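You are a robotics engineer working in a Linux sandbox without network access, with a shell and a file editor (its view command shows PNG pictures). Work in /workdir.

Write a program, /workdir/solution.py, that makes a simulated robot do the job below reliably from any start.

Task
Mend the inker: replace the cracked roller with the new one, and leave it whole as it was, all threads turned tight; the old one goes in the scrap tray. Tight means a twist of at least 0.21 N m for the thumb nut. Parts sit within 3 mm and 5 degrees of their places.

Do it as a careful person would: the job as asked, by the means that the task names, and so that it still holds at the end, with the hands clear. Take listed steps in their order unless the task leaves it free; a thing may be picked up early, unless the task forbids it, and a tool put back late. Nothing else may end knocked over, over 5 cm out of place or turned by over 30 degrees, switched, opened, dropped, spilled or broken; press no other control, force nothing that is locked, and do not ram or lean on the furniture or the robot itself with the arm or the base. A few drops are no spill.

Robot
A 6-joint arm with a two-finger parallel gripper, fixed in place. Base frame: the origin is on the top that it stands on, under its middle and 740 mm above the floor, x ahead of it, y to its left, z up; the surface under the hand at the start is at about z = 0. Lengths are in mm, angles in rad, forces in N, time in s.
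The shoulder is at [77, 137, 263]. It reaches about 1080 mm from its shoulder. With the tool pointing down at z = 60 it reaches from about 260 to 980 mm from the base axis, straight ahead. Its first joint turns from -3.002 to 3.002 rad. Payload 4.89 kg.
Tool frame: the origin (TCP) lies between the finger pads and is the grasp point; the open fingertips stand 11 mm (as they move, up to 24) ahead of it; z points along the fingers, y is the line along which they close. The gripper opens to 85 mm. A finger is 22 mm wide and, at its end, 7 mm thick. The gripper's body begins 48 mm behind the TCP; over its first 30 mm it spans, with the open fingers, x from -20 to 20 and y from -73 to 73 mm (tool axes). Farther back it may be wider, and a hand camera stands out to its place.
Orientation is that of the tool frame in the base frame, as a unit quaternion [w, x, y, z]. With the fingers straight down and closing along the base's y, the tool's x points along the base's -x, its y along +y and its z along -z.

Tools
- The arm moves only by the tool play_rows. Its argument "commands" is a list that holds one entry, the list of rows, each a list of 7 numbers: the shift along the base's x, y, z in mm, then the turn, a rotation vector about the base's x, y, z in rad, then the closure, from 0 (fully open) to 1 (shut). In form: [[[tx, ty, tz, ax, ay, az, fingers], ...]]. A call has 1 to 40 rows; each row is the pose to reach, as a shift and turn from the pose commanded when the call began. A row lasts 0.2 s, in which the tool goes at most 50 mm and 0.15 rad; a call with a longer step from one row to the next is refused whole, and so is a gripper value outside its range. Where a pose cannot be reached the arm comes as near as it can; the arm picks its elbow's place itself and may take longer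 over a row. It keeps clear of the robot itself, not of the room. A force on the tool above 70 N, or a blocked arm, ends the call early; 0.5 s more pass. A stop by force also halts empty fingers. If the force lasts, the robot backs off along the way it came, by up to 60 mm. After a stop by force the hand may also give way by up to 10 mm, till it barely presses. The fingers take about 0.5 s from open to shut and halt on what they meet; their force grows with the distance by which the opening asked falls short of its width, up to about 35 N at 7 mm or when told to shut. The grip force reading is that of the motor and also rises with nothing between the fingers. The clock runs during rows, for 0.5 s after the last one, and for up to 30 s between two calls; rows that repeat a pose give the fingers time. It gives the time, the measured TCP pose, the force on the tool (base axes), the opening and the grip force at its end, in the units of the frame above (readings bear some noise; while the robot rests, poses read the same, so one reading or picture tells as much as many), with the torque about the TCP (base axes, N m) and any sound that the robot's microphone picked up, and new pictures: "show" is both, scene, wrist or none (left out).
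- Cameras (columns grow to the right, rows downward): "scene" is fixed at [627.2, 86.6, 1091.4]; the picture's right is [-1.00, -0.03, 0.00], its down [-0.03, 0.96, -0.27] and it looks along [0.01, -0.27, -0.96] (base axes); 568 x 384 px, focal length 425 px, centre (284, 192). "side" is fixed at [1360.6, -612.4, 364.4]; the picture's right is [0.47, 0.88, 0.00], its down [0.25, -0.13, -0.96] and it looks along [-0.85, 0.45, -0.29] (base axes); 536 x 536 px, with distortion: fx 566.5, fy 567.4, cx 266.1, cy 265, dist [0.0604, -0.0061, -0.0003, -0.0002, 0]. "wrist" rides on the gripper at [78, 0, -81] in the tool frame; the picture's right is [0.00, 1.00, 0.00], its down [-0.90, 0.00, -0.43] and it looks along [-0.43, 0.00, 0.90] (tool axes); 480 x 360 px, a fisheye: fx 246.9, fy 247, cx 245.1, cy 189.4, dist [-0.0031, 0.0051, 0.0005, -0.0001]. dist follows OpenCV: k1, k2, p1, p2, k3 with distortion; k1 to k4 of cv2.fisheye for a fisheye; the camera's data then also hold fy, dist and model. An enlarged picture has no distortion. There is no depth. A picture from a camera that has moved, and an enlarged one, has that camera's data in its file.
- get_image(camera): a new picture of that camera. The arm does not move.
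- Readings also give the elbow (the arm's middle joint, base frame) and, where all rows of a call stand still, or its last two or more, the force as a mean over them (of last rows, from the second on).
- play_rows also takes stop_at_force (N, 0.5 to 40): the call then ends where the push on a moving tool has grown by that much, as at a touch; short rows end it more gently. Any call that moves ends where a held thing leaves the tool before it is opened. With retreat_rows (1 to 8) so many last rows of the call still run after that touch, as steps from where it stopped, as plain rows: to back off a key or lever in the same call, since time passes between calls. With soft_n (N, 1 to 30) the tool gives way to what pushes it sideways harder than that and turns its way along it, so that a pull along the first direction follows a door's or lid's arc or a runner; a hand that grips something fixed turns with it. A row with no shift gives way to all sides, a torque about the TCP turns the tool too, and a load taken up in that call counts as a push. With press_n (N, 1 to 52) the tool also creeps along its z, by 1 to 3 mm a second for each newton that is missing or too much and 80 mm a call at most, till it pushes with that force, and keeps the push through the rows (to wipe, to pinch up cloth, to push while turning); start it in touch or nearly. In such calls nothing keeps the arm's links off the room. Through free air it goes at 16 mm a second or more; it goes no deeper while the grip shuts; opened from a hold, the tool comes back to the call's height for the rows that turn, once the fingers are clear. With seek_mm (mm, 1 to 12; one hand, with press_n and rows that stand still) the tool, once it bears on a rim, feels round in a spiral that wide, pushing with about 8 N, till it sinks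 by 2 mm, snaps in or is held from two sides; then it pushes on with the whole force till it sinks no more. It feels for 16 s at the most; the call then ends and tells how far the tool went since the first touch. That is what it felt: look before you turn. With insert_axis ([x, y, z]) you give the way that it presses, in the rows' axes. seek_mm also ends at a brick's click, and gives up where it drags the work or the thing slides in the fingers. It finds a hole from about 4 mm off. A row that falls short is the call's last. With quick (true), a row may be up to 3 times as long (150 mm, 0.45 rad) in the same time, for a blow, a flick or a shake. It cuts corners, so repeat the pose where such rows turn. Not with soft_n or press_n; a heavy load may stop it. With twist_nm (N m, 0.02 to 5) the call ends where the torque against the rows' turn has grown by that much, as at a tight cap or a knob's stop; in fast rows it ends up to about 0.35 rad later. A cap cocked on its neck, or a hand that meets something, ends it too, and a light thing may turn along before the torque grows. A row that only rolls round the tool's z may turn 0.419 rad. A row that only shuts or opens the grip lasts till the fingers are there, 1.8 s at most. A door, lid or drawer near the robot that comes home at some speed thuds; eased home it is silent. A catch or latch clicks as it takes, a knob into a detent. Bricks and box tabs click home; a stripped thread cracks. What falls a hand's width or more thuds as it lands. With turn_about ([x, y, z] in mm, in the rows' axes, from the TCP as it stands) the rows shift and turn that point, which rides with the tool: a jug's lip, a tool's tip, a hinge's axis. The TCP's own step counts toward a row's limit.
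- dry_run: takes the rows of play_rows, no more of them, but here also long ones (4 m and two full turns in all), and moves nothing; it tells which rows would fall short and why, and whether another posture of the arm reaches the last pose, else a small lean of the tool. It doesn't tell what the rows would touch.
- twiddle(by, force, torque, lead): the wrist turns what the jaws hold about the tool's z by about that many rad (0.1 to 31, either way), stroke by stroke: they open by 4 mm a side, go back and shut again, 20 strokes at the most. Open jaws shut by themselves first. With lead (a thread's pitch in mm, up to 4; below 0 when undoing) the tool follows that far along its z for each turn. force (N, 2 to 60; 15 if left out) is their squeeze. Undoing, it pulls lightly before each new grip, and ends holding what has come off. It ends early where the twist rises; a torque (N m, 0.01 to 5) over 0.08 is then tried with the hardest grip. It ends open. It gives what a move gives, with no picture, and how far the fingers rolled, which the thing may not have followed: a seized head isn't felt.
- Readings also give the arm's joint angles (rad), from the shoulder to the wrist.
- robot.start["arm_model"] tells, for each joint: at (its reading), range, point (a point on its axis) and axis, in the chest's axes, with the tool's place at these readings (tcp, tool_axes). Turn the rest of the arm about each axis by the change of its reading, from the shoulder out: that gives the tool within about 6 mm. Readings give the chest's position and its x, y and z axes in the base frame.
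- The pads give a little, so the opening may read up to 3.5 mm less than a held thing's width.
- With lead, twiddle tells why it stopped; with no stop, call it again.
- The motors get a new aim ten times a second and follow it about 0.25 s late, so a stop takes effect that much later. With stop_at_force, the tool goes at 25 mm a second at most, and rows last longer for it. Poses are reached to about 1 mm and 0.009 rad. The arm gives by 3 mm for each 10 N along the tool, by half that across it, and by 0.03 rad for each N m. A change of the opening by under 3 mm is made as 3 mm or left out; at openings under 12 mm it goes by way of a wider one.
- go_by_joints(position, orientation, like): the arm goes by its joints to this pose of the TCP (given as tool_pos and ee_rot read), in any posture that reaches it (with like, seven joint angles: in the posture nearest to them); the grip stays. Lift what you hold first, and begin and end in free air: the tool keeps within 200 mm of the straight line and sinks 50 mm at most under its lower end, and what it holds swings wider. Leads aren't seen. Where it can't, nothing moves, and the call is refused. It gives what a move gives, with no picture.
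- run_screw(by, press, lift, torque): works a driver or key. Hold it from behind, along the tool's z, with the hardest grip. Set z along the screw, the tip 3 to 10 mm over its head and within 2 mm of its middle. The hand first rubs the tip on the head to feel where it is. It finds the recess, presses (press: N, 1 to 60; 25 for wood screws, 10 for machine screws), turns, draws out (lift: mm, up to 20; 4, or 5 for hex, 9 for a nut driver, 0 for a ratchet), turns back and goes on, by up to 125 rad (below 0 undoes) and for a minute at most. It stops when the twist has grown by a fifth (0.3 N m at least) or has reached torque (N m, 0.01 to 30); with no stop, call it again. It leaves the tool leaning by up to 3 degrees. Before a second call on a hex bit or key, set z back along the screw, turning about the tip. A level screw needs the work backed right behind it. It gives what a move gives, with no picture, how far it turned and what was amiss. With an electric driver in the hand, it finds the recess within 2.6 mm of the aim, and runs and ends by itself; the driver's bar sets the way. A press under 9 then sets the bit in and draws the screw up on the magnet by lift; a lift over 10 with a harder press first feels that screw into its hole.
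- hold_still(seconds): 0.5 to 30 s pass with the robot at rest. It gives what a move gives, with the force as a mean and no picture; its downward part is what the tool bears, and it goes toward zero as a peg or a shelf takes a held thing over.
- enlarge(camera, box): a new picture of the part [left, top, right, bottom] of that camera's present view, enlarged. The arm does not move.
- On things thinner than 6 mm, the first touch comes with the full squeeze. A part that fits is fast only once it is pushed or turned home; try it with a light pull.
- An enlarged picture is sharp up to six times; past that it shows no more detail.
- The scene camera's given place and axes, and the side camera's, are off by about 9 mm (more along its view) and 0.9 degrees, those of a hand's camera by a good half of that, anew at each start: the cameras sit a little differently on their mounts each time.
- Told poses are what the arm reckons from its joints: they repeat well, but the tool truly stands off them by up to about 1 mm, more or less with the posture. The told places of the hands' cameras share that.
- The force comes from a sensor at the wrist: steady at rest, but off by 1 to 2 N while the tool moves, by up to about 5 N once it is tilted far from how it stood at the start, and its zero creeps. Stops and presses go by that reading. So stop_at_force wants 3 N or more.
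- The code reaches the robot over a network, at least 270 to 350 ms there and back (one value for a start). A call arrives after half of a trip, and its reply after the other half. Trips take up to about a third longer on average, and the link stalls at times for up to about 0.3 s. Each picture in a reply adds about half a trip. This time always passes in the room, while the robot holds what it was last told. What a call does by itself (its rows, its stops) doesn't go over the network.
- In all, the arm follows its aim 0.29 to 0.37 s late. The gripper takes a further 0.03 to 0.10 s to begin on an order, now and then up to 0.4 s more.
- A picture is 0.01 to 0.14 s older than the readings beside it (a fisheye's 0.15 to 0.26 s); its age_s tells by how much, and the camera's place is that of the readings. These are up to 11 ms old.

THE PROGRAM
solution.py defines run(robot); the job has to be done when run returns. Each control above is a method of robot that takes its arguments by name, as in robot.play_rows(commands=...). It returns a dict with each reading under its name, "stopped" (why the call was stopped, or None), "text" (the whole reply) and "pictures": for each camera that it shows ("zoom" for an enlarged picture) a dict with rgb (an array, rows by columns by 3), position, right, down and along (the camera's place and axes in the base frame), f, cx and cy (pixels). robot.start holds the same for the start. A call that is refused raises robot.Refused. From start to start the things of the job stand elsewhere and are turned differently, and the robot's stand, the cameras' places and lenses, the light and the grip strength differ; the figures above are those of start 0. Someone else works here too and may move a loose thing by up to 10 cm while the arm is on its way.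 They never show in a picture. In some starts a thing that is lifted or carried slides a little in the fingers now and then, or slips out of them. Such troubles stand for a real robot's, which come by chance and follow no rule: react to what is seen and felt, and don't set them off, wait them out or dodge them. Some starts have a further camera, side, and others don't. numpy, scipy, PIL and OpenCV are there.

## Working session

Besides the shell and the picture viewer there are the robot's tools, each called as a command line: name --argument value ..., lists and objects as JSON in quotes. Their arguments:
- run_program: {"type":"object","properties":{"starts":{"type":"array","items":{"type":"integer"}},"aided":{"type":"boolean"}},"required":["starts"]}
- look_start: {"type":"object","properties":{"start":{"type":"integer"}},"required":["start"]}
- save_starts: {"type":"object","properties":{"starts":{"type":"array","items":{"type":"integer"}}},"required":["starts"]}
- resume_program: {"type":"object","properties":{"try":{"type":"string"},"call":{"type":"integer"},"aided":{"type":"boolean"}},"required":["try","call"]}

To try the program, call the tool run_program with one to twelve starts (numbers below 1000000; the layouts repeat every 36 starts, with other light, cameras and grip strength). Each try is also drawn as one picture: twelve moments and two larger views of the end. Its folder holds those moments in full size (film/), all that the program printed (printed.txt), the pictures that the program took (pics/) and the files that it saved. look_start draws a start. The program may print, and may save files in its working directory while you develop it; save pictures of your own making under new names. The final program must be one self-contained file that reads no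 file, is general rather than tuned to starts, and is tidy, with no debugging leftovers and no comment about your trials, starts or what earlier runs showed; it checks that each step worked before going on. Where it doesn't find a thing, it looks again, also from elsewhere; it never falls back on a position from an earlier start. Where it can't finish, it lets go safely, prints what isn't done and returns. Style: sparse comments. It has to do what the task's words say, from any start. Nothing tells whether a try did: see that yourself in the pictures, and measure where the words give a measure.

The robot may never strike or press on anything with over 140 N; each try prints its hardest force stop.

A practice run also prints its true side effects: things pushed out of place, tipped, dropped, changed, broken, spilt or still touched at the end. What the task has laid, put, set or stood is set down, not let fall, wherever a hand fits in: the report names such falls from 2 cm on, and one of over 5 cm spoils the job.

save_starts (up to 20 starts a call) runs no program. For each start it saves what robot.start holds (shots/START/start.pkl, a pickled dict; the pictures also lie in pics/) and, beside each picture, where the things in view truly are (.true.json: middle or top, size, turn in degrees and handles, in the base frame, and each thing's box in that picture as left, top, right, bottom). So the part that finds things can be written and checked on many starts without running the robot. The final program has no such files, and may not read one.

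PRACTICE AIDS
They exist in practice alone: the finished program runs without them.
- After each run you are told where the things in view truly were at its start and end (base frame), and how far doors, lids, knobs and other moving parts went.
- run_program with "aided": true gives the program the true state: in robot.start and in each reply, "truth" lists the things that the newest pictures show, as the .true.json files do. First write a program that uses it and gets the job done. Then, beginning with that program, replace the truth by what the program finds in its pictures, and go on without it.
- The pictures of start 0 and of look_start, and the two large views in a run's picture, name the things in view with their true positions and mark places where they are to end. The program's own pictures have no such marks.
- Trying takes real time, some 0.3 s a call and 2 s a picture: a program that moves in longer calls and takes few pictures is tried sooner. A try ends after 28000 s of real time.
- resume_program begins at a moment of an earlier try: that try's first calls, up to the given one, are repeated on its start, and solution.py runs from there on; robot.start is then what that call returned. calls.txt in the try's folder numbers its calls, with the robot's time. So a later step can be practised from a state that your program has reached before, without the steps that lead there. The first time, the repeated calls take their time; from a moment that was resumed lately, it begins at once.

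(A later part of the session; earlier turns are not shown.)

```bash
cd /workdir && cat src/f_bench.py; cat build.sh devwrap.py dev.py ed.py lg.sh
```

```text
# ---------------------------------------------------------------- knowing where things are

class Part:
    def __init__(self, name, kind, seat=None):
        self.name, self.kind, self.seat, self.pose = name, kind, seat, seat
        self.untouched = seat is not None

    @property
    def cloud(self):
        return apply(self.pose, self.kind.shape.cloud)

    def off(self, T):
        """How far each of its two ends is from where it would be at pose T, in base axes."""
        ends = [(self.kind.half[0], 0, 0), (-self.kind.half[0], 0, 0)]
        return apply(upright(self.kind, self.pose, T), ends) - apply(T, ends)

    def seated(self):
        tilt = np.linalg.norm(turn_between(upright(self.kind, self.pose, self.seat), self.seat))
        return np.linalg.norm(self.off(self.seat), axis=1).max() < 2.8 and tilt < 0.08


class Bench:
    """What stands on the table, as the cameras show it."""
    SEEN = 0.42
    CELL, CORNER, CELLS = 4.0, np.array([-80.0, -640.0]), (130, 320)

    def __init__(self, arm):
        self.arm, self.inker, self.parts = arm, None, {}
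        self.held, self.grip, self.bare = None, None, None

    def things(self, but=None):
        return [(BODY, self.inker)] + [(p.kind.shape, p.pose) for p in self.parts.values()
                                       if p is not but and p is not self.held and p.pose is not None]

    def cloud(self, but=None):
        return np.vstack([apply(T, shape.cloud) for shape, T in self.things(but)])

    def near(self, part):
        return [(shape, T) for shape, T in self.things(part) if np.linalg.norm(T[:2, 3] - part.pose[:2, 3]) < 280]

    def over_inker(self, x, y, z, yaw):
        T = self.inker @ pointing_down((x, y, z), yaw)
        return T if abs(self.arm.wrist(T)) < 2.75 else T @ flat(0, 0, 0, PI)

    def look(self, around=None):
        view = self.arm.look(around)
        if self.held:
            kind = self.held.kind
            slices = [((x, 0, 0), (kind.reach / 4, *kind.half[1:] + 1)) for x in np.arange(-3, 4, 2) * kind.reach / 4]
            view.hand.append((Shape(slices), self.arm.pose @ self.grip))
        return view

    def find_inker(self):
        arm, robot = self.arm, self.arm.robot
        views = [View(picture) for picture in robot.start["pictures"].values()]
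        high = pointing_down((*arm.pose[:2, 3], 400), yaw_of(arm.pose))
        for swing in (0.0, 0.6, -0.6, -1.2, 1.2, 0.0):
            score, self.inker = max((spot_inker(view) for view in views), key=lambda found: found[0])
            if score > 0.55:
                arm.travel(self.over_inker(60, 0, 380, 0), 380)
                score, self.inker = spot_inker(arm.look())
                if score > 0.65:
                    return
            arm.travel(flat(*arm.base, 0, swing) @ flat(*-arm.base, 0) @ high, 400)
            views = [View(robot.get_image(camera="scene")["pictures"]["scene"]), arm.look()]
        raise Stuck("the inker was not found")

    def measure_inker(self):
        """Fits the inker's pose and the wrist camera's mounting together, from several sides."""
        arm, views = self.arm, []
        model = [(kind.shape, T) for kind, T in SEATS.values()] + [(BODY, np.eye(4))]
        for place in ((60, 0, 380, 0), (0, 0, 180, PI), (STUD_X, 0, 150, PI / 2),
                      (10, WALL_Y, 135, 0), (10, -WALL_Y, 135, 0)):
            arm.travel(self.over_inker(*place), rest=1)
            views.append(arm.look(apply(self.inker, BODY.cloud)))
        random, best = np.random.default_rng(0), (0.0, None, None)
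        for attempt in range(12):
            guess = frame(random.normal(size=3) * min(attempt, 5))

            def layout(x):
                inker, mount = self.inker @ flat(x[6], x[7], 0, x[8]), guess @ frame(x[:3], x[3:6])
                return [(shape, inker @ T) for shape, T in model], [view.told @ mount for view in views]

            x, share = fit_edges(views, layout, (5, 5, 7, 0.01, 0.01, 0.01, 10, 10, 0.03),
                                 (14, 10, 7, 5, 3, 2, 1.2, 0.8))
            if share > best[0]:
                best = share, layout(x)[0][-1][1], inv(views[0].told) @ views[0].pose
            if best[0] > 0.7:
                break
        if best[0] < 0.5:
            raise Stuck("the inker could not be measured")
        _, self.inker, arm.mount = best
        log('calib',attempt,best[0],ps(self.inker),ps(arm.mount)) #DEV
        for name, (kind, T) in SEATS.items():
            seat = self.inker @ T
            if abs(arm.wrist(seat @ frame(turn=(PI, 0, 0)))) > 2.5:
                seat = seat @ flat(0, 0, 0, PI)
            self.parts[name] = Part(name, kind, seat)
        for name, kind in (("scrap tray", TRAY), ("cradle", CRADLE), ("new roller", NEW)):
            self.parts[name] = Part(name, kind)
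        self.parts["new roller"].seat = self.parts["cracked roller"].seat

    def survey(self, x=60.0, y=0.0):
        """Looks over the table from above: where it is bare, and where the loose things are."""
        self.arm.travel(self.reachable(self.over_inker(x, y, 360, 0)), CLEAR_Z + 40, gap=None if self.held else 85)
        view = self.look()
        cells = grid(*map(np.arange, self.CELLS)) * self.CELL + self.CORNER
        uv = view.project(apply(self.inker, np.column_stack([cells, np.zeros(len(cells))])))
        self.bare = ((sample(bare_table(view), uv) > 0.5) & view.inside(uv)).reshape(self.CELLS)
        for name in ("scrap tray", "cradle", "new roller"):
            part = self.parts[name]
            if part is not self.held and not (part.kind is NEW and part.pose is not None and part.seated()):
                ground = Ground(self.cloud(part) if part.kind is NEW else np.zeros((1, 3)))
                found = search(part.kind, [view], ground, self.inker[:3, 3], 650)
                part.pose = found[0][1] if found and found[0][0] > 0.35 else None
                log('survey',name,found and found[0][0],found and ps(found[0][1])) #DEV

    def reachable(self, T):
        """A viewing pose near T that lies well within the arm's range."""
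        d = T[:2, 3] - self.arm.base
        p = (*self.arm.base + unit(d) * np.clip(np.hypot(*d), 330, 960 - 0.5 * T[2, 3]), T[2, 3])
        wrist = self.arm.wrist(pointing_down(p, yaw_of(T)))
        return pointing_down(p, self.arm.yaw_for(p, np.clip(wrist, -2.7, 2.7)))

    def sight(self, part, views):
        """Corrects the part's pose if the pictures, the last one too, show it about where it was."""
        kind, T = part.kind, part.pose
        turn = 2 / kind.half[0]
        steps = grid(np.arange(-12, 13, 4), np.arange(-12, 13, 3), (0,), (0,), (0,), np.arange(-4, 5, 2) * turn)
        spread = np.array([3, 2, 0, 0, 0, turn])
        found = anneal(lambda P, size: match(kind, views, P, size), T @ frames(steps[:, :3], steps[:, 3:]), spread,
                       keep=3)
        sigma = (3, 3, 2.5, 0.03 if kind.shape.bores else 1e-4, 0.03, 0.03)
        fits = [refine(kind, views, start, sigma, self.near(part)) for start in (T, found[0][1])]
        fits = [(match(kind, views[-1:], P[None])[0], share, P) for P, share in fits]
        score, share, P = max(fits, key=lambda fit: fit[0] + fit[1])
        log('sight',part.name,score,share,ps(P),'moved',ps(inv(T)@P),TRUE(part,P)) #DEV
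        if score < 0.25 or score + share < 0.95:
            return False
        part.pose = upright(kind, P, flat(0, 0, 0, yaw_of(T)))
        return True

    def hunt(self, part, last, attempt, ruled_out):
        """Looks for a missing part from two places; gives its likeliest pose, or None."""
        x, y = apply(inv(self.inker), last[:3, 3])[:2]
        x, y, z = ((np.clip(x, 20, 160), y, 260), (70, 0, 380), (70, -280, 330), (70, 280, 330), (0, 0, 330))[attempt % 5]
        views = []
        for side in (-1, 1):
            self.arm.travel(self.reachable(self.over_inker(x + 20 * side, y + 70 * side, z, 0)), 240, gap=85)
            views.append(self.look())
        others = [p.pose for p in self.parts.values() if p is not part and p.kind is part.kind and p.pose is not None]
        middle, radius = (last, 260) if attempt == 0 else (self.inker, 700)
        for score, T in search(part.kind, views, Ground(self.cloud(part)), middle[:3, 3], radius):
            log('hunt',part.name,attempt,score,ps(T),TRUE(part,T)) #DEV
            if score > 0.25 and all(np.linalg.norm(T[:3, 3] - P[:3, 3]) > 14 for P in others + ruled_out):
                return upright(part.kind, T, flat(0, 0, 0, yaw_of(last)))
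        return None

    def measure_grip(self):
        """Sees how the held part sits in the fingers, and so where it is."""
        arm, part = self.arm, self.held
        kind = part.kind
        view = arm.look(apply(arm.pose @ self.grip, kind.shape.cloud), margin=20)
        pads = flat(0, 0, tip_reach(kind.width) - 3)
        steps = grid(np.arange(-24, 25, 4), (0,), np.arange(-4, 11, 2), (0,), np.arange(-0.6, 0.61, 0.05), (0,))
        poses = arm.pose @ pads @ frames(steps[:, :3], steps[:, 3:]) @ inv(pads) @ self.grip
        found = anneal(lambda P, size: match(kind, [view], P, 0.4 * size), poses,
                       np.array([2, 0.3, 1.5, 0, 0.03, 0.003]), keep=4)
        sigma = (3, 0.7, 3, 0.02 if kind.shape.bores else 1e-4, 0.06, 0.01)
        fits = [refine(kind, [view], T, sigma) for T in (arm.pose @ self.grip, found[0][1], found[1][1])]
        merits = [share + match(kind, [view], T[None], 0.0)[0] for T, share in fits]
        T, share = fits[int(np.argmax(np.add(merits, (0.05, 0, 0))))]
        log('grip',part.name,np.array(merits),share,ps(frame(turn=(PI,0,0))@inv(arm.pose)@T),TRUE(part,T)) #DEV
        if share > 0.35:
            self.grip = upright(kind, inv(arm.pose) @ T, self.grip)
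        part.pose = arm.pose @ self.grip
cd /workdir
if [ "$1" = final ]; then cat src/*.py | grep -v '#DEV$' > solution.py; else cat src/*.py devwrap.py $1 > solution.py; fi
python3 -m py_compile solution.py; date


# ---- dev wrapper
import pickle as _pk, time as _tm, traceback as _tb
_run=run
_LOG=[]
def log(*a):
    with open('log.txt','a') as f: print(f'[{len(_LOG)}]',*[np.round(x,2).tolist() if isinstance(x,np.ndarray) else round(float(x),2) if isinstance(x,(float,np.floating)) else x for x in a],file=f)
def ps(T): return f'({T[0,3]:.1f},{T[1,3]:.1f},{T[2,3]:.1f} y{np.degrees(yaw_of(T)):.1f} p{np.degrees(np.arcsin(T[2,0])):.1f} r{np.degrees(np.arcsin(np.clip(T[2,1],-1,1))):.1f})'
class _Rec:
    def __init__(s,r): s._r=r; s.start=r.start; s.Refused=r.Refused; s.truth=r.start.get('truth',[])
    def __getattr__(s,n):
        def f(**k):
            r=getattr(s._r,n)(**k)
            if r.get('pictures'): s.truth=r.get('truth',[])
            q=dict(r); q['pictures']={c:{**p,'rgb':cv2.imencode('.png',np.asarray(p['rgb'],np.uint8))[1]} for c,p in (r.get('pictures') or {}).items()}
            _LOG.append((n,k,q))
            extra=[l for l in r['text'].split('\n') if not l.startswith(('time','tool_pos','ee_rot','ft_','mean force','finger_gap','grasp_force','joint','elbow','chest','taken')) and 'changed by as much' not in l]
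            if extra and n not in('enlarge','get_image'): log('  !',n,' | '.join(extra)[:260])
            return r
        return f
def run(robot):
    global REC
    REC=_Rec(robot); t=_tm.process_time()
    try: DEV(REC)
    except Exception: log(_tb.format_exc()); raise
    finally:
        log('cpu',_tm.process_time()-t)
        _pk.dump((robot.start,_LOG),open('rec.pkl','wb'))
DEV=_run
def TRUE(part,T):
    c=[t for t in REC.truth if part.name.endswith(t['name']) and 'centre' in t]
    if not c: return ''
    t=min(c,key=lambda t:np.linalg.norm(T[:3,3]-t['centre']))
    return f"ERR {(T[:3,3]-t['centre']).round(1).tolist()} y{wrap(np.degrees(yaw_of(T))-t['yaw'],180):.0f} t{t['tilt']}"
import json,glob,pickle,sys
import numpy as np, cv2
from PIL import Image
def loadpic(f):
    f=f.replace('.png','')
    d=json.load(open(f+'.json')); d['rgb']=np.array(Image.open(f+'.png').convert('RGB')); return d
def draw(view,items,sc=2,blockers=(),step=2.):
    im=cv2.resize(view.rgb,None,fx=sc,fy=sc,interpolation=cv2.INTER_CUBIC)
    for sh,T in items:
        P,D=visible_outline(sh,T,view,[i for i in items if i[1] is not T]+list(blockers),step)
        uv=view.project(apply(T,P))
        for u,v in (uv+.5)*sc-.5: cv2.circle(im,(int(round(u)),int(round(v))),1 if sc>1.4 else 0,(255,0,255),-1)
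    return im
def tile(ims,cols,out='/tmp/m.png'):
    h=max(i.shape[0] for i in ims);w=max(i.shape[1] for i in ims)
    Wd=np.zeros((h*((len(ims)+cols-1)//cols),w*cols,3),np.uint8)
    for k,i in enumerate(ims):
        if i.ndim==2: i=np.dstack([i]*3)
        Wd[h*(k//cols):h*(k//cols)+i.shape[0],w*(k%cols):w*(k%cols)+i.shape[1]]=i
    Image.fromarray(Wd).save(out)
def truth0(s):
    T={}
    for f in sorted(glob.glob(f'/workdir/shots/{s}/pics/*.true.json')):
        for t in json.load(open(f))['things']: T[t['name']]=t
    return T
def true_inker(s):
    t=truth0(s%36)['copper rider']; th=np.radians(t['yaw']-90); R=flat(0,0,0,th)
    q=np.round(apply(inv(R),t['centre'])/10)*10; q[2]=0
    return R@frame(q)
for _f in sorted(glob.glob('/workdir/src/*.py')): exec(compile(open(_f).read(),_f,'exec'))
def loadrec(d):
    st,L=pickle.load(open(d+'/rec.pkl','rb'))
    for n,k,r in L:
        for p in r['pictures'].values(): p['rgb']=cv2.imdecode(p['rgb'],1)
    return st,L
def recviews(d,mount=np.eye(4)):
    st,L=loadrec(d)
    class R: start=st
    a=Arm(R); V={}; gap=85
    for i,(n,k,r) in enumerate(L):
        gap=r.get('finger_gap',gap)
        for c,p in r['pictures'].items():
            if k.get('camera')!='wrist': continue
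            v=View(p,mount); v.tool=v.told@inv(a.camera); v.hand=[(hand_shape(gap,False),v.tool)]; v.truth=r.get('truth',[]); v.gap=gap; V[i+1]=v
    return V
def ps(T): return f'({T[0,3]:.1f},{T[1,3]:.1f},{T[2,3]:.1f} y{np.degrees(yaw_of(T)):.2f} p{np.degrees(np.arcsin(T[2,0])):.1f} r{np.degrees(np.arcsin(np.clip(T[2,1],-1,1))):.1f})'
def sub(f,*pairs):
    f='/workdir/src/'+f if '/' not in f else f
    s=open(f).read()
    for a,b in zip(pairs[::2],pairs[1::2]):
        assert s.count(a)==1,(s.count(a),a)
        s=s.replace(a,b)
    open(f,'w').write(s)
d=${1:-$(ls -d runs/*|tail -1)}; echo $d; date
sed 's/-0\.0\b/0/g;s/\b0\.0\b/0/g;s/, /,/g;s/thumb //;s/ bar//' $d/log.txt | grep -v 'every row is in reach' | cut -c1-200
```

```bash
cd /workdir && cat src/g_job.py
```

```text
# ---------------------------------------------------------------- the job

def room_for_hand(T, gap, cloud):
    """The hand's least distance from the points at tool pose T, and the height of its lowest corner."""
    hand = hand_shape(gap)
    lowest = min(apply(T, c)[2] - abs(T[2, :3]) @ h for c, h in hand.boxes)
    P = apply(inv(T), cloud)
    return hand.clearance(P[(P[:, 2] < 40) & (abs(P[:, 1]) < 90) & (abs(P[:, 0] - 35) < 90)]), lowest


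def backed(T, distance):
    return T @ flat(0, 0, -distance)


class Job:
    def __init__(self, robot):
        self.arm = Arm(robot)
        self.bench = Bench(self.arm)

    # -------- taking

    def grips(self, part):
        """Ways to take the part that leave room for the hand, best first: (tool pose in its frame, opening)."""
        kind, arm, cloud = part.kind, self.arm, self.bench.cloud(part)
        cloud = cloud[np.linalg.norm(cloud[:, :2] - part.pose[:2, 3], axis=1) < 200]
        hz = kind.half[2]
        if kind.form == "disc":
            options = grid(np.arange(-5, 7) * PI / 6, (0,), (0,), (0, 0.3, -0.3), (hz - 1.2, hz - 4), (14, 7))
        elif kind.form == "bar":
            options = grid((0, PI), np.arange(-50, 71, 12) + 2, (0,), (0, 0.25, -0.25, 0.5, -0.5),
                           (hz + 2, hz - 0.6, hz - 3), (14, 7))
        else:
            tilts = (0, 0.18, -0.18, 0.36, -0.36, 0.54, -0.54)
            options = grid((0, PI), (0, 20, -20, 40, -40, 58, -58), tilts, tilts, (hz - 10, 3.5, 0.3), (14, 7))
        turn, shift, lean, pitch, depth, slack = options.T
        costs = (0.6 * abs(turn) + 0.16 * abs(shift) + 14 * abs(lean) + 18 * abs(pitch)
                 + 1.2 * (depth.max() - depth) + 0.3 * (14 - slack))
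        for margin in (0.6, -0.8):
            for turn, shift, lean, pitch, depth, slack in options[np.argsort(costs, kind="stable")]:
                grip = (flat(kind.grip_at + shift, 0, 0, turn) @ frame(turn=(PI + lean, 0, 0))
                        @ frame(turn=(0, pitch, 0)) @ flat(0, 0, depth - tip_reach(kind.width)))
                T = part.pose @ grip
                if abs(arm.wrist(T)) < 2.8 and T[2, 2] < -0.72:
                    yield grip, kind.width + slack, margin, cloud

    def plan_grip(self, part, avoid=()):
        """The best grip that has room and that the arm can reach."""
        arm, failed = self.arm, []
        for grip, gap, margin, cloud in self.grips(part):
            T = part.pose @ grip
            radius, wrist = np.linalg.norm(apply(T, (0, 0, -242))[:2] - arm.base), arm.wrist(T)
            if any(abs(radius - 550) > abs(r - 550) - 10 and abs(wrist - w) < 1 for r, w in failed):
                continue
            if any(np.allclose(grip[:2], other[:2], atol=0.05) for other in avoid):
                continue
            if room_for_hand(T, part.kind.width, cloud[:0])[1] < -1.5:
                continue
            if any(room_for_hand(backed(T, back), gap, cloud)[0] < margin for back in (0, 15, 40)):
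                continue
            if arm.reaches(*arm.way(backed(T, 110), CLEAR_Z + 25), backed(T, -3)):
                return grip, gap
            failed.append((radius, wrist))
        raise Stuck(f"there is no way to take the {part.name} where it lies")

    def locate(self, part):
        """Brings the camera over the part, wherever it has got to; gives the picture that shows it."""
        arm, bench, ruled_out = self.arm, self.bench, []
        last = bench.inker if part.pose is None else part.pose
        for attempt in range(9):
            if part.pose is not None:
                above = pointing_down((*part.pose[:2, 3], max(part.pose[2, 3] + 90, 150)), yaw_of(part.pose))
                if abs(arm.wrist(above)) > 2.7:
                    above = above @ flat(0, 0, 0, PI)
                if not arm.reaches(*arm.way(above, CLEAR_Z + 25)):
                    above = bench.reachable(shifted(above, 50 * UP))
                arm.travel(above, gap=70)
                view = arm.look(part.cloud, margin=25)
                if bench.sight(part, [view]):
                    return view
                if attempt:
                    ruled_out.append(part.pose)
            part.pose = bench.hunt(part, last, attempt, ruled_out)
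        raise Stuck(f"the {part.name} was not found")

    def take(self, part):
        arm, bench, kind, avoid = self.arm, self.bench, part.kind, []
        for _ in range(6):
            view = None if part.untouched else self.locate(part)
            part.untouched = False
            stud = self.stud_under(part)
            if stud is not None:
                return self.unscrew(part, stud)
            grip, gap = self.plan_grip(part, avoid)
            log('plan',part.name,ps(grip),gap) #DEV
            hover = kind.half[2] + 28
            arm.travel(backed(part.pose @ grip, 110 if part.pose[2, 3] < 40 else hover + 15), gap=gap)
            if arm.feel(backed(part.pose @ grip, hover), pace=12, force=10) > 4:
                avoid.append(grip)
            elif view is None or bench.sight(part, [view, arm.look(part.cloud, margin=20)]):
                T = part.pose @ grip
                arm.move(backed(T, hover - 5))
                arm.line_up(backed(T, hover - 5), within=0.5)
                short = arm.feel(shifted(arm.pose, (hover - 3.5) * np.round(T[:3, 2], 2)), pace=2.5)
                if short < 5:
                    if short and kind.form != "rod":
                        arm.move(shifted(arm.pose, 0.5 * UP))
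                    arm.fingers(0)
                    log('closed',short,arm.gap,arm.force,ps(arm.pose)) #DEV
                    if abs(arm.gap - kind.width) < 3:
                        self.hold(part)
                        if arm.feel(shifted(arm.pose, 26 * UP), pace=3, force=16) < 4:
                            return None
                    self.let_go(gap)
                log('missed',short,arm.gap) #DEV
                avoid = avoid[-1:] + [grip]
            arm.feel(backed(arm.pose, hover), pace=6, force=16)
        raise Stuck(f"the {part.name} could not be picked up")

    def hold(self, part):
        self.bench.held, self.arm.holding = part, part.kind.width
        grip = inv(self.arm.pose) @ part.pose
        if part.kind.form != "bar":
            grip = upright(part.kind, grip, pointing_down((0, 0, 0), 0 if grip[0, 0] > 0 else PI))
        grip[1, 3] = 0
        self.bench.grip = grip

    def let_go(self, gap):
        if self.bench.held:
            self.bench.held.pose = self.arm.pose @ self.bench.grip
        self.bench.held = self.arm.holding = None
        self.arm.fingers(gap)

    # -------- carrying and setting down

    def tool_for(self, target):
        return target @ inv(self.bench.grip)

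    def carry(self, target, hover):
        """Brings the held part to that height over the target, clear of the inker on the way."""
        arm, bench = self.arm, self.bench
        hang = max(T[2, 3] - apply(T @ bench.grip, bench.held.kind.shape.cloud)[:, 2].min()
                   for T in (arm.pose, self.tool_for(target)))
        height = CLEAR_Z + max(hang, 25)
        T = self.tool_for(target)
        arm.travel(shifted(T, UP * max(height - T[2, 3], hover)), height, pace=30)
        bench.measure_grip()
        return arm.feel(shifted(self.tool_for(target), hover * UP), pace=5, force=6) < 2

    def lower(self, hover):
        """Lowers the held part till it touches; gives how far above its aim that was."""
        return self.arm.feel(shifted(self.arm.pose, -(hover + 2) * UP), pace=1.5, force=4) - 2

    def release(self):
        """Opens, draws back and looks at the part; tells whether it is seen where it was let go."""
        arm, part = self.arm, self.bench.held
        self.let_go(part.kind.width + 10)
        arm.feel(backed(arm.pose, 30), pace=6, force=12)
        arm.move(shifted(arm.pose, UP * max(25.0, CLEAR_Z + 25 - arm.pose[2, 3])), gap=60)
        return self.bench.sight(part, [arm.look(part.cloud, margin=20)])

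    def parking_place(self, part):
        """A bare place on the table for the held part, near the inker and away from the edge."""
        arm, bench, kind = self.arm, self.bench, part.kind

        def cells(P):
            ij = np.rint((P[..., :2] - bench.CORNER) / bench.CELL).astype(int)
            return tuple(np.moveaxis(np.clip(ij, 0, np.subtract(bench.CELLS, 1)), -1, 0))

        def distance(mask):
            return ndimage.distance_transform_edt(np.pad(mask[1:-1, 1:-1], 1)) * bench.CELL

        cloud, free, table = bench.cloud(), bench.bare.copy(), np.zeros(bench.CELLS, np.uint8)
        if free.any():
            cv2.fillConvexPoly(table, cv2.convexHull(cv2.findNonZero(free.astype(np.uint8))), 1)
        free[cells(apply(inv(bench.inker), cloud))] = False
        room, inland = distance(free), distance(table)
        x, y, yaw = grid(np.arange(-40, 420, 8), np.arange(-600, 600, 10), np.arange(4) * PI / 2).T
        places = frames(np.column_stack([x, y, np.full(len(x), kind.half[2])]), np.outer(yaw, UP))
        along = np.linspace(-1, 1, 13)[:, None] * (kind.reach - kind.half[1])
        spine = cells(places[:, None, :3, 3] + along * places[:, None, :3, 0])
        room, inland = room[spine].min(1) - kind.half[1], inland[spine].min(1)
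        places = bench.inker @ places
        radius = np.linalg.norm(places[:, :2, 3] - arm.base, axis=1)
        costs = (np.linalg.norm(places[:, :2, 3] - part.seat[:2, 3], axis=1) + 2 * np.maximum(80 - inland, 0)
                 + 4 * np.maximum(30 - room, 0) + 25 * abs(wrap(yaw + yaw_of(bench.inker) - yaw_of(part.pose)))
                 + 3 * np.maximum(abs(radius - 590) - 240, 0))
        usable, tried = np.flatnonzero((room > 20) & (inland > 28) & (abs(radius - 600) < 310)), []
        for place in places[usable[np.argsort(costs[usable])]]:
            T = self.tool_for(place)
            if abs(arm.wrist(T)) > 2.6 or any(np.allclose(T, other, atol=0.5 + 30 * (np.arange(4) == 3)) for other in tried):
                continue
            if room_for_hand(T, kind.width + 16, cloud)[0] > 9:
                if arm.reaches(*arm.way(T, CLEAR_Z + 30)):
                    return place
                tried.append(T)
        return None

    def park(self, part):
        """Sets the held part down on the table."""
        for _ in range(3):
            place = self.parking_place(part)
            log('park',part.name,place is not None and ps(inv(self.bench.inker)@place)) #DEV
            if place is not None and self.carry(place, 9) and self.lower(9) < 5:
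                self.release()
                return True
            self.bench.survey()
        raise Stuck(f"there is no free place for the {part.name}")

    def scrap(self, part):
        arm, bench, tray = self.arm, self.bench, self.bench.parts["scrap tray"]
        for y in (0, -200, 200):
            if tray.pose is not None:
                self.carry(self.place_in(tray, part), 60)
                if bench.sight(tray, [bench.look()]) and self.carry(self.place_in(tray, part), 9) and self.lower(9) < 5:
                    return self.release() and self.in_tray(part)
            bench.survey(y=y)
        raise Stuck("the scrap tray was not found")

    def place_in(self, tray, part):
        places = [flat(*tray.pose[:2, 3], 4 + part.kind.half[2], yaw_of(tray.pose) + turn) for turn in (0, PI)]
        return min(places, key=lambda place: abs(self.arm.wrist(self.tool_for(place))))

    def in_tray(self, part):
        P = apply(inv(self.bench.parts["scrap tray"].pose), part.cloud)
        return bool((abs(P[:, :2]) < TRAY.half[:2]).all() and part.pose[2, 3] < part.kind.half[2] + 10)

    def aim_at_seat(self, part):
        """The seat, turned so that the hand has room there, and how far above it the fingers end; or None."""
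        cloud = self.bench.cloud()
        for turn in (0, PI):
            seat = part.seat @ flat(0, 0, 0, turn)
            T = self.tool_for(seat)
            if abs(self.arm.wrist(T)) < 2.8 and T[2, 2] < -0.96 and abs(self.bench.grip[0, 3]) < 45:
                for spare in range(9 if part.kind.form == "rod" else 2):
                    if room_for_hand(shifted(T, spare * UP), part.kind.width + 8, cloud)[0] > -0.5:
                        return seat, spare
        return None

    def insert(self, part):
        """Lowers the held part into its slots or over its studs; tells whether it sits."""
        arm, bench, kind = self.arm, self.bench, part.kind
        hover = (WALL_TOP + 13 if kind.form == "rod" else STUD_TOP + kind.half[2] + 4) - part.seat[2, 3]
        nudges = ((0, 0, 0), (0, 0, 0), (0.8, 0, 0), (-0.8, 0, 0), (0, 0.8, 0), (0, -0.8, 0), (0, 0, 0.01),
                  (0, 0, -0.01), (1.6, 0, 0), (-1.6, 0, 0))
        for attempt, (x, y, yaw) in enumerate(nudges):
            aim = self.aim_at_seat(part)
            if aim is None:
                break
            seat, spare = aim
            if attempt == 0:
                self.carry(seat, hover)
            bench.measure_grip()
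            T = shifted(self.tool_for(seat @ flat(x, y, 0, yaw)), hover * UP)
            arm.feel(T, pace=3)
            arm.line_up(T)
            left = self.lower(hover)
            bench.measure_grip()
            log('insert',part.name,attempt,'left',left,'spare',spare,part.off(seat),arm.force) #DEV
            if part.off(seat)[:, 2].max() < spare + 2.5:
                if spare:
                    arm.move(shifted(arm.pose, 0.7 * UP))
                return self.release() and part.seated()
            arm.feel(shifted(arm.pose, UP * (hover + 2 - part.off(seat)[:, 2].min())), pace=3, force=16)
        self.park(part)
        return False

    # -------- the thumb nuts

    def stud_under(self, part):
        """The seat of the nut whose stud this part is on, if it is a nut and is on one."""
        for other in self.bench.parts.values():
            if part.kind is NUT and other.kind is NUT and (abs(part.off(other.seat) - (0, 0, 4)) < (3, 3, 7)).all():
                return other.seat
        return None

    def over_stud(self, seat, rise, wrist):
        """The tool pose that holds a nut which stands that far above its seat."""
        p = seat[:3, 3] + UP * (rise + 2 - NUT.half[2] + tip_reach(NUT.width))
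        return pointing_down(p, self.arm.yaw_for(p, wrist))

    def regrip(self, seat, rise, wrist):
        """Opens, rolls back to that wrist angle and grips again; gives the unloaded lift and twist readings."""
        arm = self.arm
        arm.closure = closure(NUT.width + 11)
        arm.play([[0] * 6 + [arm.closure]] + arm.roll_rows(arm.joints[-1] - wrist))
        arm.line_up(pointing_down(self.over_stud(seat, rise, wrist)[:3, 3], yaw_of(arm.pose)), within=0.45)
        arm.fingers(NUT.width + 11)
        unloaded = arm.force[2], arm.twist
        arm.fingers(0)
        if abs(arm.gap - NUT.width) > 3:
            raise Lost()
        return unloaded

    def still_threaded(self, unloaded, rise):
        """Pulls lightly at the gripped nut, and eases off again if it holds."""
        arm = self.arm
        arm.play([[0, 0, rise + 2.2, 0, 0, 0, 1]] * 4)
        log('pull',arm.force[2]-unloaded,arm.force,arm.pose[:3,3],arm.gap) #DEV
        if arm.force[2] > unloaded - 2.5:
            return False
        arm.play([[0, 0, -2.0, 0, 0, 0, 1]])
        return True

    def unscrew(self, part, seat):
        arm, end = self.arm, self.arm.WRIST_END
        rise = max(0.0, part.pose[2, 3] - seat[2, 3])
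        T = self.over_stud(seat, rise, end)
        arm.travel(shifted(T, 20 * UP), gap=NUT.width + 14)
        if arm.feel(T, pace=3) > 2:
            raise Lost()
        for _ in range(16):
            unloaded, _ = self.regrip(seat, rise, end)
            arm.play(arm.roll_rows(arm.joints[-1] + end))
            rise = min(rise + PITCH * end / PI, 7.0)
            if not self.still_threaded(unloaded, PITCH * end / PI):
                part.pose = flat(*seat[:2, 3], arm.pose[2, 3] - (T[2, 3] - part.pose[2, 3]))
                self.hold(part)
                if arm.feel(shifted(arm.pose, 12 * UP), pace=1.5, force=8) < 4:
                    return
                self.let_go(NUT.width + 11)
        raise Stuck(f"the {part.name} does not come off")

    def start_thread(self, part):
        """Sets the held nut on its stud and turns it on under a light push; tells whether the thread took."""
        arm, bench, end = self.arm, self.bench, self.arm.WRIST_END
        rise = STUD_TOP + NUT.half[2] - part.seat[2, 3]
        place = flat(*part.seat[:3, 3] + rise * UP, yaw_of(self.over_stud(part.seat, rise, 0.05 - end) @ bench.grip))
        self.carry(place, 4)
        for x, y in ((0, 0), (0, 0), (0.7, 0), (-0.7, 0), (0, 0.7), (0, -0.7)):
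            bench.measure_grip()
            T = shifted(self.tool_for(place), (x, y, 4))
            if T[2, 2] > -0.985 or abs(bench.grip[0, 3]) > 6:
                return False
            arm.feel(T, pace=3)
            arm.line_up(T, within=0.2)
            arm.fingers(0)
            unloaded = arm.force[2]
            left = self.lower(5)
            axis = frame(apply(arm.pose, bench.grip[:3, 3]))
            angles = np.linspace(0, arm.joints[-1] - end + 0.05, 41)[1:]
            rows = [[*(apply(axis @ flat(0, 0, 0, a) @ inv(axis), arm.pose[:3, 3]) - arm.pose[:3, 3]), 0, 0, a, 1]
                    for a in angles]
            if np.linalg.norm(axis[:2, 3] - arm.pose[:2, 3]) < 0.4:
                rows = arm.roll_rows(angles[-1], 0.2)
            jammed = arm.play(rows, press_n=4, twist_nm=0.15)
            log('start',left,jammed,arm.twist,arm.force,arm.pose[:3,3],'ecc',axis[:2, 3] - arm.pose[:2, 3]) #DEV
            if not jammed and self.still_threaded(unloaded, 1.2):
                return True
            if jammed:
                arm.play(arm.roll_rows(arm.joints[-1] + end, 0.2))
            if arm.feel(shifted(arm.pose, 8 * UP), pace=1.5, force=8) > 4:
                return True
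            arm.play(arm.roll_rows(arm.joints[-1] + end - 0.05))
        return False

    def screw(self, part):
        """Runs the held nut down its stud and tightens it; tells whether it sits and is tight."""
        arm, bench, end = self.arm, self.bench, self.arm.WRIST_END
        if not self.start_thread(part):
            self.park(part)
            return False
        self.let_go(NUT.width + 11)
        rise, tight = STUD_TOP + NUT.half[2] - part.seat[2, 3] - 2 * PITCH, False
        for _ in range(12):
            _, zero = self.regrip(part.seat, max(rise - 0.5 * PITCH, 0.0), -end)
            met = arm.play(arm.roll_rows(arm.joints[-1] - end, 0.41 if rise > 1.6 else 0.15), twist_nm=0.12)
            rise -= PITCH * (arm.joints[-1] + end) / (2 * PI)
            log('stroke',rise,met,arm.twist-zero,arm.force,arm.gap) #DEV
            if met:
                part.pose = shifted(part.seat, max(rise, 0.0) * UP)
                if bench.sight(part, [arm.look(part.cloud, margin=20)]) and part.pose[2, 3] > part.seat[2, 3] + 1.8:
                    if arm.joints[-1] < 0.5 - end:
                        break
                    continue
                rise, tight = 0.0, self.tighten(zero)
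                if tight:
                    break
        part.pose = shifted(part.seat, max(rise, 0.0) * UP)
        arm.fingers(NUT.width + 14)
        arm.move(shifted(arm.pose, 35 * UP), pace=15)
        return bench.sight(part, [arm.look(part.cloud, margin=20)]) and part.seated() and tight

    def tighten(self, zero):
        """Turns on in small steps till the twist is well over what counts as tight."""
        arm, reached = self.arm, 0
        for _ in range(25):
            if arm.joints[-1] > arm.WRIST_END + 0.05:
                break
            arm.play([[0, 0, 0, 0, 0, -0.04, 1]] * 2)
            log('tighten',arm.twist-zero,arm.gap) #DEV
            reached += arm.twist - zero > TIGHT
            if reached == 2 or arm.twist - zero > TIGHT + 0.08:
                return True
        return False

    # -------- the whole

    def shift(self, name, put):
        """Takes the part and puts it, again if it slips out or does not end where it should."""
        arm, bench = self.arm, self.bench
        part = bench.parts[name]
        for _ in range(7):
            log('==',name,put.__name__) #DEV
            try:
                self.take(part)
                bench.measure_grip()
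                if put(part):
                    return
            except Lost:
                log('LOST',name,ps(arm.pose)) #DEV
                self.let_go(part.kind.width + 10)
                arm.feel(backed(arm.pose, 30), pace=6, force=12)
                part.pose = Ground(bench.cloud(part)).resting(part.kind, part.pose[None, :2, 3], [yaw_of(part.pose)])[0]
                if np.linalg.norm(part.pose[:2, 3] - part.seat[:2, 3]) < 6:
                    part.pose = part.seat
        raise Stuck(f"the {name} did not get to its place")

    def steps(self):
        bench = self.bench
        covers = list(SEATS)[:6]

        def step(text, name, put):
            return text.format(name), lambda: self.shift(name, put)

        survey = ("look over the table", bench.survey)
        return ([("find the inker", bench.find_inker), ("measure the inker", bench.measure_inker), survey]
                + [step("take off the {}", name, self.park) for name in covers[:2]] + [survey]
                + [step("take off the {}", name, self.park) for name in covers[2:]]
                + [step("put the {} in the scrap tray", "cracked roller", self.scrap),
                   step("fit the {}", "new roller", self.insert)]
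                + [step("refit the {}", name, self.insert) for name in covers[:1:-1]]
                + [step("screw the {} tight", name, self.screw) for name in covers[1::-1]])

    def withdraw(self):
        """Sets down whatever is still held and takes the hand clear."""
        arm, held = self.arm, self.bench.held
        if held:
            try:
                self.park(held)
            except (Lost, Stuck, arm.robot.Refused):
                arm.holding = None
                arm.feel(shifted(arm.pose, (15 - arm.pose[2, 3]) * UP))
        self.let_go(min(85.0, arm.gap + 10))
        arm.move(shifted(arm.pose, UP * max(0.0, 250 - arm.pose[2, 3])), pace=25)


def run(robot):
    job = Job(robot)
    steps = job.steps()
    try:
        while steps:
            steps[0][1]()
            steps.pop(0)
        print("The inker is mended.")
    except (Stuck, robot.Refused) as trouble:
        print(f"Stopped: {trouble}. Not done: " + "; ".join(text for text, _ in steps) + ".")
    job.withdraw()
```

```bash
cd /workdir && sh lg.sh runs/012_start3 | grep -E 'grip|sight|==|calib|LOST' | head -90 | cut -c1-190; nproc; free -g | head -2
```

```text
[13] calib 0 0.76 (438.1,-156.1,0 y44.9 p0.0 r0.0) (0.5,3.0,5.0 y0.2 p0.3 r-0.2)
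[15] == first nut park
[87] grip first nut [1.27,1.2,1.3] 0.84 (0,0,-19.9 y0 p0.1 r0.0) ERR [0.4,-0.5,1.0] y23 t0
[91] grip first nut [1.47,1.54,1.55] 0.79 (-3.6,0.1,-23.9 y0.0 p-3.6 r0.2) ERR [2.4,2.0,-3.9] y23 t0
[97] sight first nut 0.6 1.0 (626.9,-180.2,4.6 y-135.2 p-1.5 r0.7) moved (3.2,-0.3,-0.6 y0.0 p-1.4 r0.4) ERR [-0.1,-0.2,-2.4] y23 t0
[97] == second nut park
[167] grip second nut [1.48,0.95,0.95] 0.87 (-0.7,0,-21.1 y0.0 p-0.7 r0.2) ERR [-0.5,0.2,-0.8] y24 t0
[169] LOST second nut (428.6,46.1,146.4 y-45.0 p0.6 r-0.1)
[171] == second nut park
[174] sight second nut 0.68 0.81 (424.8,20.8,3.3 y-4.6 p-1.2 r0.7) moved (15.7,-20.6,-3.2 y40.4 p-1.2 r0.7) 
[178] sight second nut 0.58 0.74 (424.9,20.9,3.4 y-45.0 p-1.4 r-0.4) moved (0,0.1,0.2 y0.0 p0 r-0.1) 
[185] grip second nut [1.14,1.12,1.18] 0.68 (-1.5,0,-22.7 y0 p-0.9 r-0.3) ERR [-1.4,1.1,-5.2] y67 t180
[188] grip second nut [1.28,1.31,1.17] 0.71 (-2.2,0.2,-23.6 y0 p-1.5 r-0.5) ERR [-1.5,2.0,-5.4] y67 t178
[194] sight second nut 0.6 0.83 (429.2,44.3,2.4 y-64.7 p-1.5 r-1.0) moved (1.7,-1.2,-2.1 y-19.7 p-1.2 r-1.0) ERR [-0.8,-0.7,-4.6] y47 t180
[197] == finger guard park
[205] grip finger guard [1.74,1.71,1.71] 0.93 (-0.7,0,-18.6 y-0.1 p-0.3 r-0.1) ERR [-0.1,0.1,0.4] y-0 t0
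[208] grip finger guard [1.73,1.73,1.73] 0.95 (-0.5,0,-18.6 y-0.1 p-0.3 r-0.1) ERR [0.3,0.1,-0.1] y-0 t0
[215] sight finger guard 0.89 1.0 (558.1,-51.0,2.7 y135.0 p0.1 r0.1) moved (0.2,0.7,-3.0 y0 p0.1 r0.1) ERR [0.1,0,-0.3] y-0 t0
[215] == first keeper park
[224] grip first keeper [1.46,1.45,1.45] 0.82 (23.3,0.1,-16.3 y0.1 p0.0 r0.2) ERR [-0.1,-0.9,-0.2] y90 t0
[227] grip first keeper [1.47,1.46,1.46] 0.84 (23.1,0,-15.8 y0.1 p0.6 r0.1) ERR [0.5,-0.9,0] y90 t1
[234] sight first keeper 0.76 0.97 (659.6,-287.9,2.5 y134.7 p-1.3 r-0.2) moved (0.8,0.3,-6.0 y-0.7 p-1.6 r-0.1) ERR [-0.4,0.1,-1.5] y90 t0
[234] == second keeper park
[241] LOST second keeper (354.6,-104.7,111.6 y44.7 p-0.1 r0.3)
[243] == second keeper park
[246] sight second keeper 0.71 1.0 (370.5,-89.1,77.4 y44.9 p-0.8 r-0.2) moved (-0.6,-0.8,-1.1 y0 p-0.8 r-0.2) ERR [-0.5,-1.1,-0.6] y90 t0
[250] sight second keeper 0.64 0.98 (370.6,-89.0,77.9 y44.8 p-0.4 r-0.5) moved (0.1,0,0.5 y0 p0.4 r-0.3) ERR [-0.4,-1.0,-0.1] y90 t0
[255] grip second keeper [1.48,1.42,1.5] 0.81 (23.2,-0.1,-16.4 y0.1 p0.3 r-0.1) ERR [-0.3,-0.7,0.1] y90 t0
[258] grip second keeper [1.51,1.52,1.51] 0.84 (23.0,-0.1,-15.6 y0.1 p1.0 r0.1) ERR [0.3,-0.8,0.5] y90 t1
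[265] sight second keeper 0.72 0.97 (375.5,64.9,2.5 y45.2 p-1.2 r-0.2) moved (0,0.4,-6.3 y0.2 p-1.6 r-0.2) ERR [0.5,-0.1,-1.5] y-90 t0
[265] == copper rider park
[277] grip copper rider [1.57,1.57,1.57] 0.8 (-0.7,-0.1,-22.5 y0 p0.4 r0) ERR [-0.2,-1.1,-0.2] y-0 t0
[280] grip copper rider [1.48,1.48,1.48] 0.85 (-0.5,0.2,-21.1 y0.3 p1.5 r0) ERR [0,-0.3,1.7] y0 t1
[287] sight copper rider 0.9 0.81 (585.6,-10.0,12.3 y134.9 p-1.2 r0.2) moved (-0.3,0,-5.9 y-0.2 p-1.7 r0.0) ERR [0.6,-1.0,-2.7] y-0 t0
[287] == cracked roller scrap
[305] grip cracked roller [1.27,1.28,1.53] 0.85 (0.1,-0.1,-11.5 y0.1 p0.5 r0) ERR [-0.1,-1.2,1.0] y-0 t0
[307] grip cracked roller [1.44,1.44,1.44] 0.77 (2.0,-0.1,-11.5 y0.1 p0.8 r0) ERR [-0.6,1.0,1.3] y-0 t0
[309] sight scrap tray 0.31 0.69 (620.1,-409.1,14.3 y134.7 p0.1 r0.0) moved (11.8,-1.1,-0.7 y0.3 p0.1 r0.0) ERR [-1.9,0.9,-0.7] y-0 t0
[311] grip cracked roller [1.44,1.43,1.43] 0.77 (2.0,-0.1,-11.5 y0.1 p0.8 r0) ERR [-0.9,1.0,0.7] y-0 t1
[317] sight cracked roller 0.62 0.86 (620.4,-410.7,23.0 y134.4 p0.3 r0.2) moved (-1.7,0.9,-1.2 y-0.1 p0 r0) ERR [-0.6,-0.7,0] y-1 t0
[317] == new roller insert
[320] sight new roller 0.73 0.82 (289.3,139.7,24.3 y49.0 p-5.8 r0.0) moved (2.6,-1.4,0 y1.1 p-1.2 r0.0) ERR [0.3,0.7,-0.7] y-0 t5
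[324] sight new roller 0.75 0.83 (289.3,139.7,24.0 y49.0 p-5.7 r0.0) moved (0.1,0,-0.3 y0.0 p0.0 r0) ERR [0.3,0.7,-1.0] y-0 t5
[332] grip new roller [1.33,1.35,1.35] 0.78 (0,-0.1,-11.6 y0.1 p1.4 r0) ERR [0.5,0.1,-0.3] y0 t5
[334] grip new roller [1.32,1.32,1.32] 0.81 (0.1,0,-11.4 y0.1 p1.6 r0.0) ERR [-0.5,0.1,0.6] y0 t2
[336] grip new roller [1.35,1.53,1.36] 0.81 (-1.8,0,-11.5 y0.1 p1.7 r0) ERR [-0.1,-0.5,0.4] y0 t2
[349] grip new roller [1.57,1.58,1.58] 0.8 (-1.8,0,-11.5 y0.1 p1.7 r0.0) ERR [-0.2,-0.8,0.2] y0 t2
[353] sight new roller 0.94 0.86 (458.6,-135.3,41.5 y135.0 p0.0 r0.2) moved (0.5,-0.1,-0.6 y-0.1 p0.1 r0.0) ERR [0.6,-0.3,-0.5] y-0 t0
[353] == copper rider insert
[356] sight copper rider 0.92 0.87 (585.6,-10.3,12.2 y135.0 p-1.5 r0.0) moved (-0.2,0.2,-0.2 y0.1 p-0.3 r0.0) ERR [0.6,-1.3,-2.8] y-0 t0
[360] sight copper rider 0.92 0.82 (585.6,-10.1,12.6 y134.9 p-1.3 r0) moved (0.1,-0.1,0.4 y0 p0.2 r0.0) ERR [0.6,-1.1,-2.4] y-0 t0
[365] grip copper rider [1.63,1.63,1.63] 0.84 (1.1,-0.1,-15.6 y0.0 p1.7 r0) ERR [0.4,-0.4,0] y-0 t1
[367] grip copper rider [1.7,1.71,1.69] 0.87 (1.1,0,-15.2 y0.0 p2.0 r0.0) ERR [0.3,-0.2,-0.1] y-0 t1
[369] grip copper rider [1.62,1.63,1.63] 0.83 (1.1,0,-15.1 y0 p2.0 r0.0) ERR [0,-1.0,0.3] y0 t1
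[373] grip copper rider [1.48,1.48,1.48] 0.86 (1.1,0,-15.2 y0.0 p1.9 r0.0) ERR [0.4,-1.0,0.1] y-0 t1
[378] sight copper rider 0.46 0.82 (438.3,-155.8,60.7 y134.9 p0.7 r-0.1) moved (0.3,0.3,-7.2 y0.0 p0.7 r0) ERR [0.3,-0.8,0.7] y-0 t0
[378] == second keeper insert
[381] sight second keeper 0.75 0.97 (375.2,64.6,1.8 y45.2 p-1.5 r-0.3) moved (-0.5,0,-0.7 y0.0 p-0.4 r-0.1) ERR [0.2,-0.4,-2.2] y-90 t0
[385] sight second keeper 0.69 0.98 (375.4,64.7,3.2 y45.2 p-0.7 r-0.7) moved (0.2,-0.1,1.4 y0 p0.8 r-0.4) ERR [0.4,-0.3,-0.8] y-90 t0
[390] grip second keeper [1.5,1.47,1.47] 0.88 (23.1,-0.2,-20.3 y-0.1 p0.5 r0.3) ERR [-0.3,-0.8,-0.2] y-90 t0
[391] LOST second keeper (356.9,-20.0,144.0 y45.2 p-0.3 r0.6)
[393] == second keeper insert
[396] sight second keeper 0.4 0.11 (371.4,18.3,11.3 y37.9 p3.4 r0.1) moved (14.4,17.2,0.5 y-7.2 p-0.2 r-0.4) ERR [3.4,-13.7,7.3] y83 t0
[403] sight second keeper 0.38 0.56 (505.3,-221.4,79.4 y44.7 p3.6 r36.7) moved (0.9,6.7,3.7 y3.3 p1.7 r-4.7) ERR [-154.7,66.6,75.4] y-0 t0
[410] sight second keeper 0.38 0.36 (617.9,-407.8,41.5 y125.7 p1.8 r-3.8) moved (-4.4,-2.2,0.9 y-9.0 p-1.7 r0.0) ERR [-42.1,-119.8,37.5] y81 t0
[417] sight second keeper 0.75 0.97 (367.2,31.8,2.1 y45.0 p-1.1 r4.2) moved (-0.1,0.4,-2.8 y2.1 p-4.4 r-11.8) ERR [-0.8,-0.2,-1.9] y90 t0
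[421] sight second keeper 0.71 0.98 (367.4,31.9,2.9 y45.0 p-0.8 r2.8) moved (0.2,0,0.8 y0.0 p0.3 r-1.4) ERR [-0.6,-0.1,-1.1] y90 t0
[430] grip second keeper [1.48,1.48,1.48] 0.88 (23.0,0.1,-20.8 y0.1 p0.3 r0) ERR [0.2,-0.5,-1.0] y-90 t0
[432] grip second keeper [1.54,1.54,1.54] 0.87 (23.0,0.1,-20.9 y0.1 p0.1 r-0.3) ERR [0.3,0,0.1] y90 t2
[434] grip second keeper [1.5,1.39,1.39] 0.86 (23.0,0.1,-21.0 y0.1 p0.1 r-0.5) ERR [-0.6,0,-0.2] y90 t2
[449] grip second keeper [1.5,1.51,1.23] 0.89 (23.1,-0.1,-19.6 y0 p3.1 r-0.4) ERR [0.4,-0.2,-0.9] y90 t4
[451] grip second keeper [1.58,1.41,1.6] 0.92 (23.1,-0.1,-19.7 y-0.1 p3.2 r-0.4) ERR [-0.3,0,-0.8] y90 t4
[464] grip second keeper [1.48,1.28,1.25] 0.88 (23.0,-0.1,-19.6 y0.1 p3.0 r-0.4) ERR [-0.2,-0.2,-0.6] y90 t0
[468] sight second keeper 0.65 0.99 (371.0,-88.4,77.5 y44.7 p-1.2 r-0.3) moved (0,-0.3,-0.9 y-0.1 p-0.8 r0) ERR [0,-0.4,-0.5] y90 t0
[468] == first keeper insert
[471] sight first keeper 0.81 0.97 (660.0,-288.1,0.9 y134.7 p-2.1 r-0.4) moved (-0.4,-0.1,-1.6 y0.0 p-0.8 r-0.2) ERR [0,-0.1,-3.1] y90 t0
[475] sight first keeper 0.73 0.97 (659.8,-287.9,2.9 y134.7 p-1.1 r-0.8) moved (0.1,-0.1,2.0 y0.0 p1.0 r-0.4) ERR [-0.2,0.1,-1.1] y90 t0
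[483] grip first keeper [1.4,1.38,1.41] 0.86 (22.6,0,-20.6 y0.1 p0.4 r0.0) ERR [0,0.1,-0.6] y90 t0
[485] grip first keeper [1.56,1.55,1.54] 0.89 (22.5,-0.1,-20.5 y0.0 p0.6 r0.1) ERR [-0.2,-0.4,0] y-90 t1
[487] grip first keeper [1.5,1.3,1.5] 0.86 (22.5,0,-20.6 y0 p0.6 r0.1) ERR [-0.6,-0.6,-0.7] y90 t1
[500] grip first keeper [1.52,1.32,1.37] 0.84 (22.6,0,-21.2 y0 p0 r0.1) ERR [0.2,-0.7,-1.0] y90 t1
[504] sight first keeper 0.68 0.99 (505.9,-224.6,77.0 y44.8 p-1.4 r0.0) moved (-0.1,0.3,-1.0 y0.0 p-0.6 r0.1) ERR [-0.1,-0.6,-1.0] y90 t0
[504] == first keeper insert
[507] sight first keeper 0.71 0.97 (506.0,-225.0,77.2 y44.8 p-1.1 r0.1) moved (-0.2,-0.4,0.2 y-0.1 p0.2 r0.1) ERR [0,-1.0,-0.8] y90 t0
[511] sight first keeper 0.65 0.96 (506.1,-225.0,77.4 y44.8 p-1.0 r0.1) moved (0,0,0.2 y0.0 p0.1 r0.0) ERR [0.1,-1.0,-0.6] y90 t0
[524] grip first keeper [1.46,1.36,1.46] 0.82 (23.3,0,-16.6 y0.1 p0.4 r-0.3) ERR [0.1,-0.7,-0.9] y90 t0
[526] grip first keeper [1.53,1.52,1.52] 0.83 (23.2,0,-16.0 y0.1 p1.0 r-0.3) ERR [-0.4,-0.3,-0.1] y90 t0
[528] grip first keeper [1.51,1.44,1.51] 0.84 (23.2,0,-16.0 y0.0 p0.9 r-0.3) ERR [-0.4,-0.3,-0.6] y90 t0
[541] grip first keeper [1.52,1.52,1.51] 0.78 (23.3,0,-16.6 y0.0 p0.4 r-0.3) ERR [0.1,-0.4,-0.2] y90 t0
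[545] sight first keeper 0.66 0.99 (505.9,-224.6,77.0 y44.8 p-1.4 r0) moved (-0.2,-0.1,-0.9 y0.0 p-0.5 r0.1) ERR [-0.1,-0.6,-1.0] y90 t0
2
               total        used        free      shared  buff/cache   available
Mem:               3           0           3           0           0           3
```

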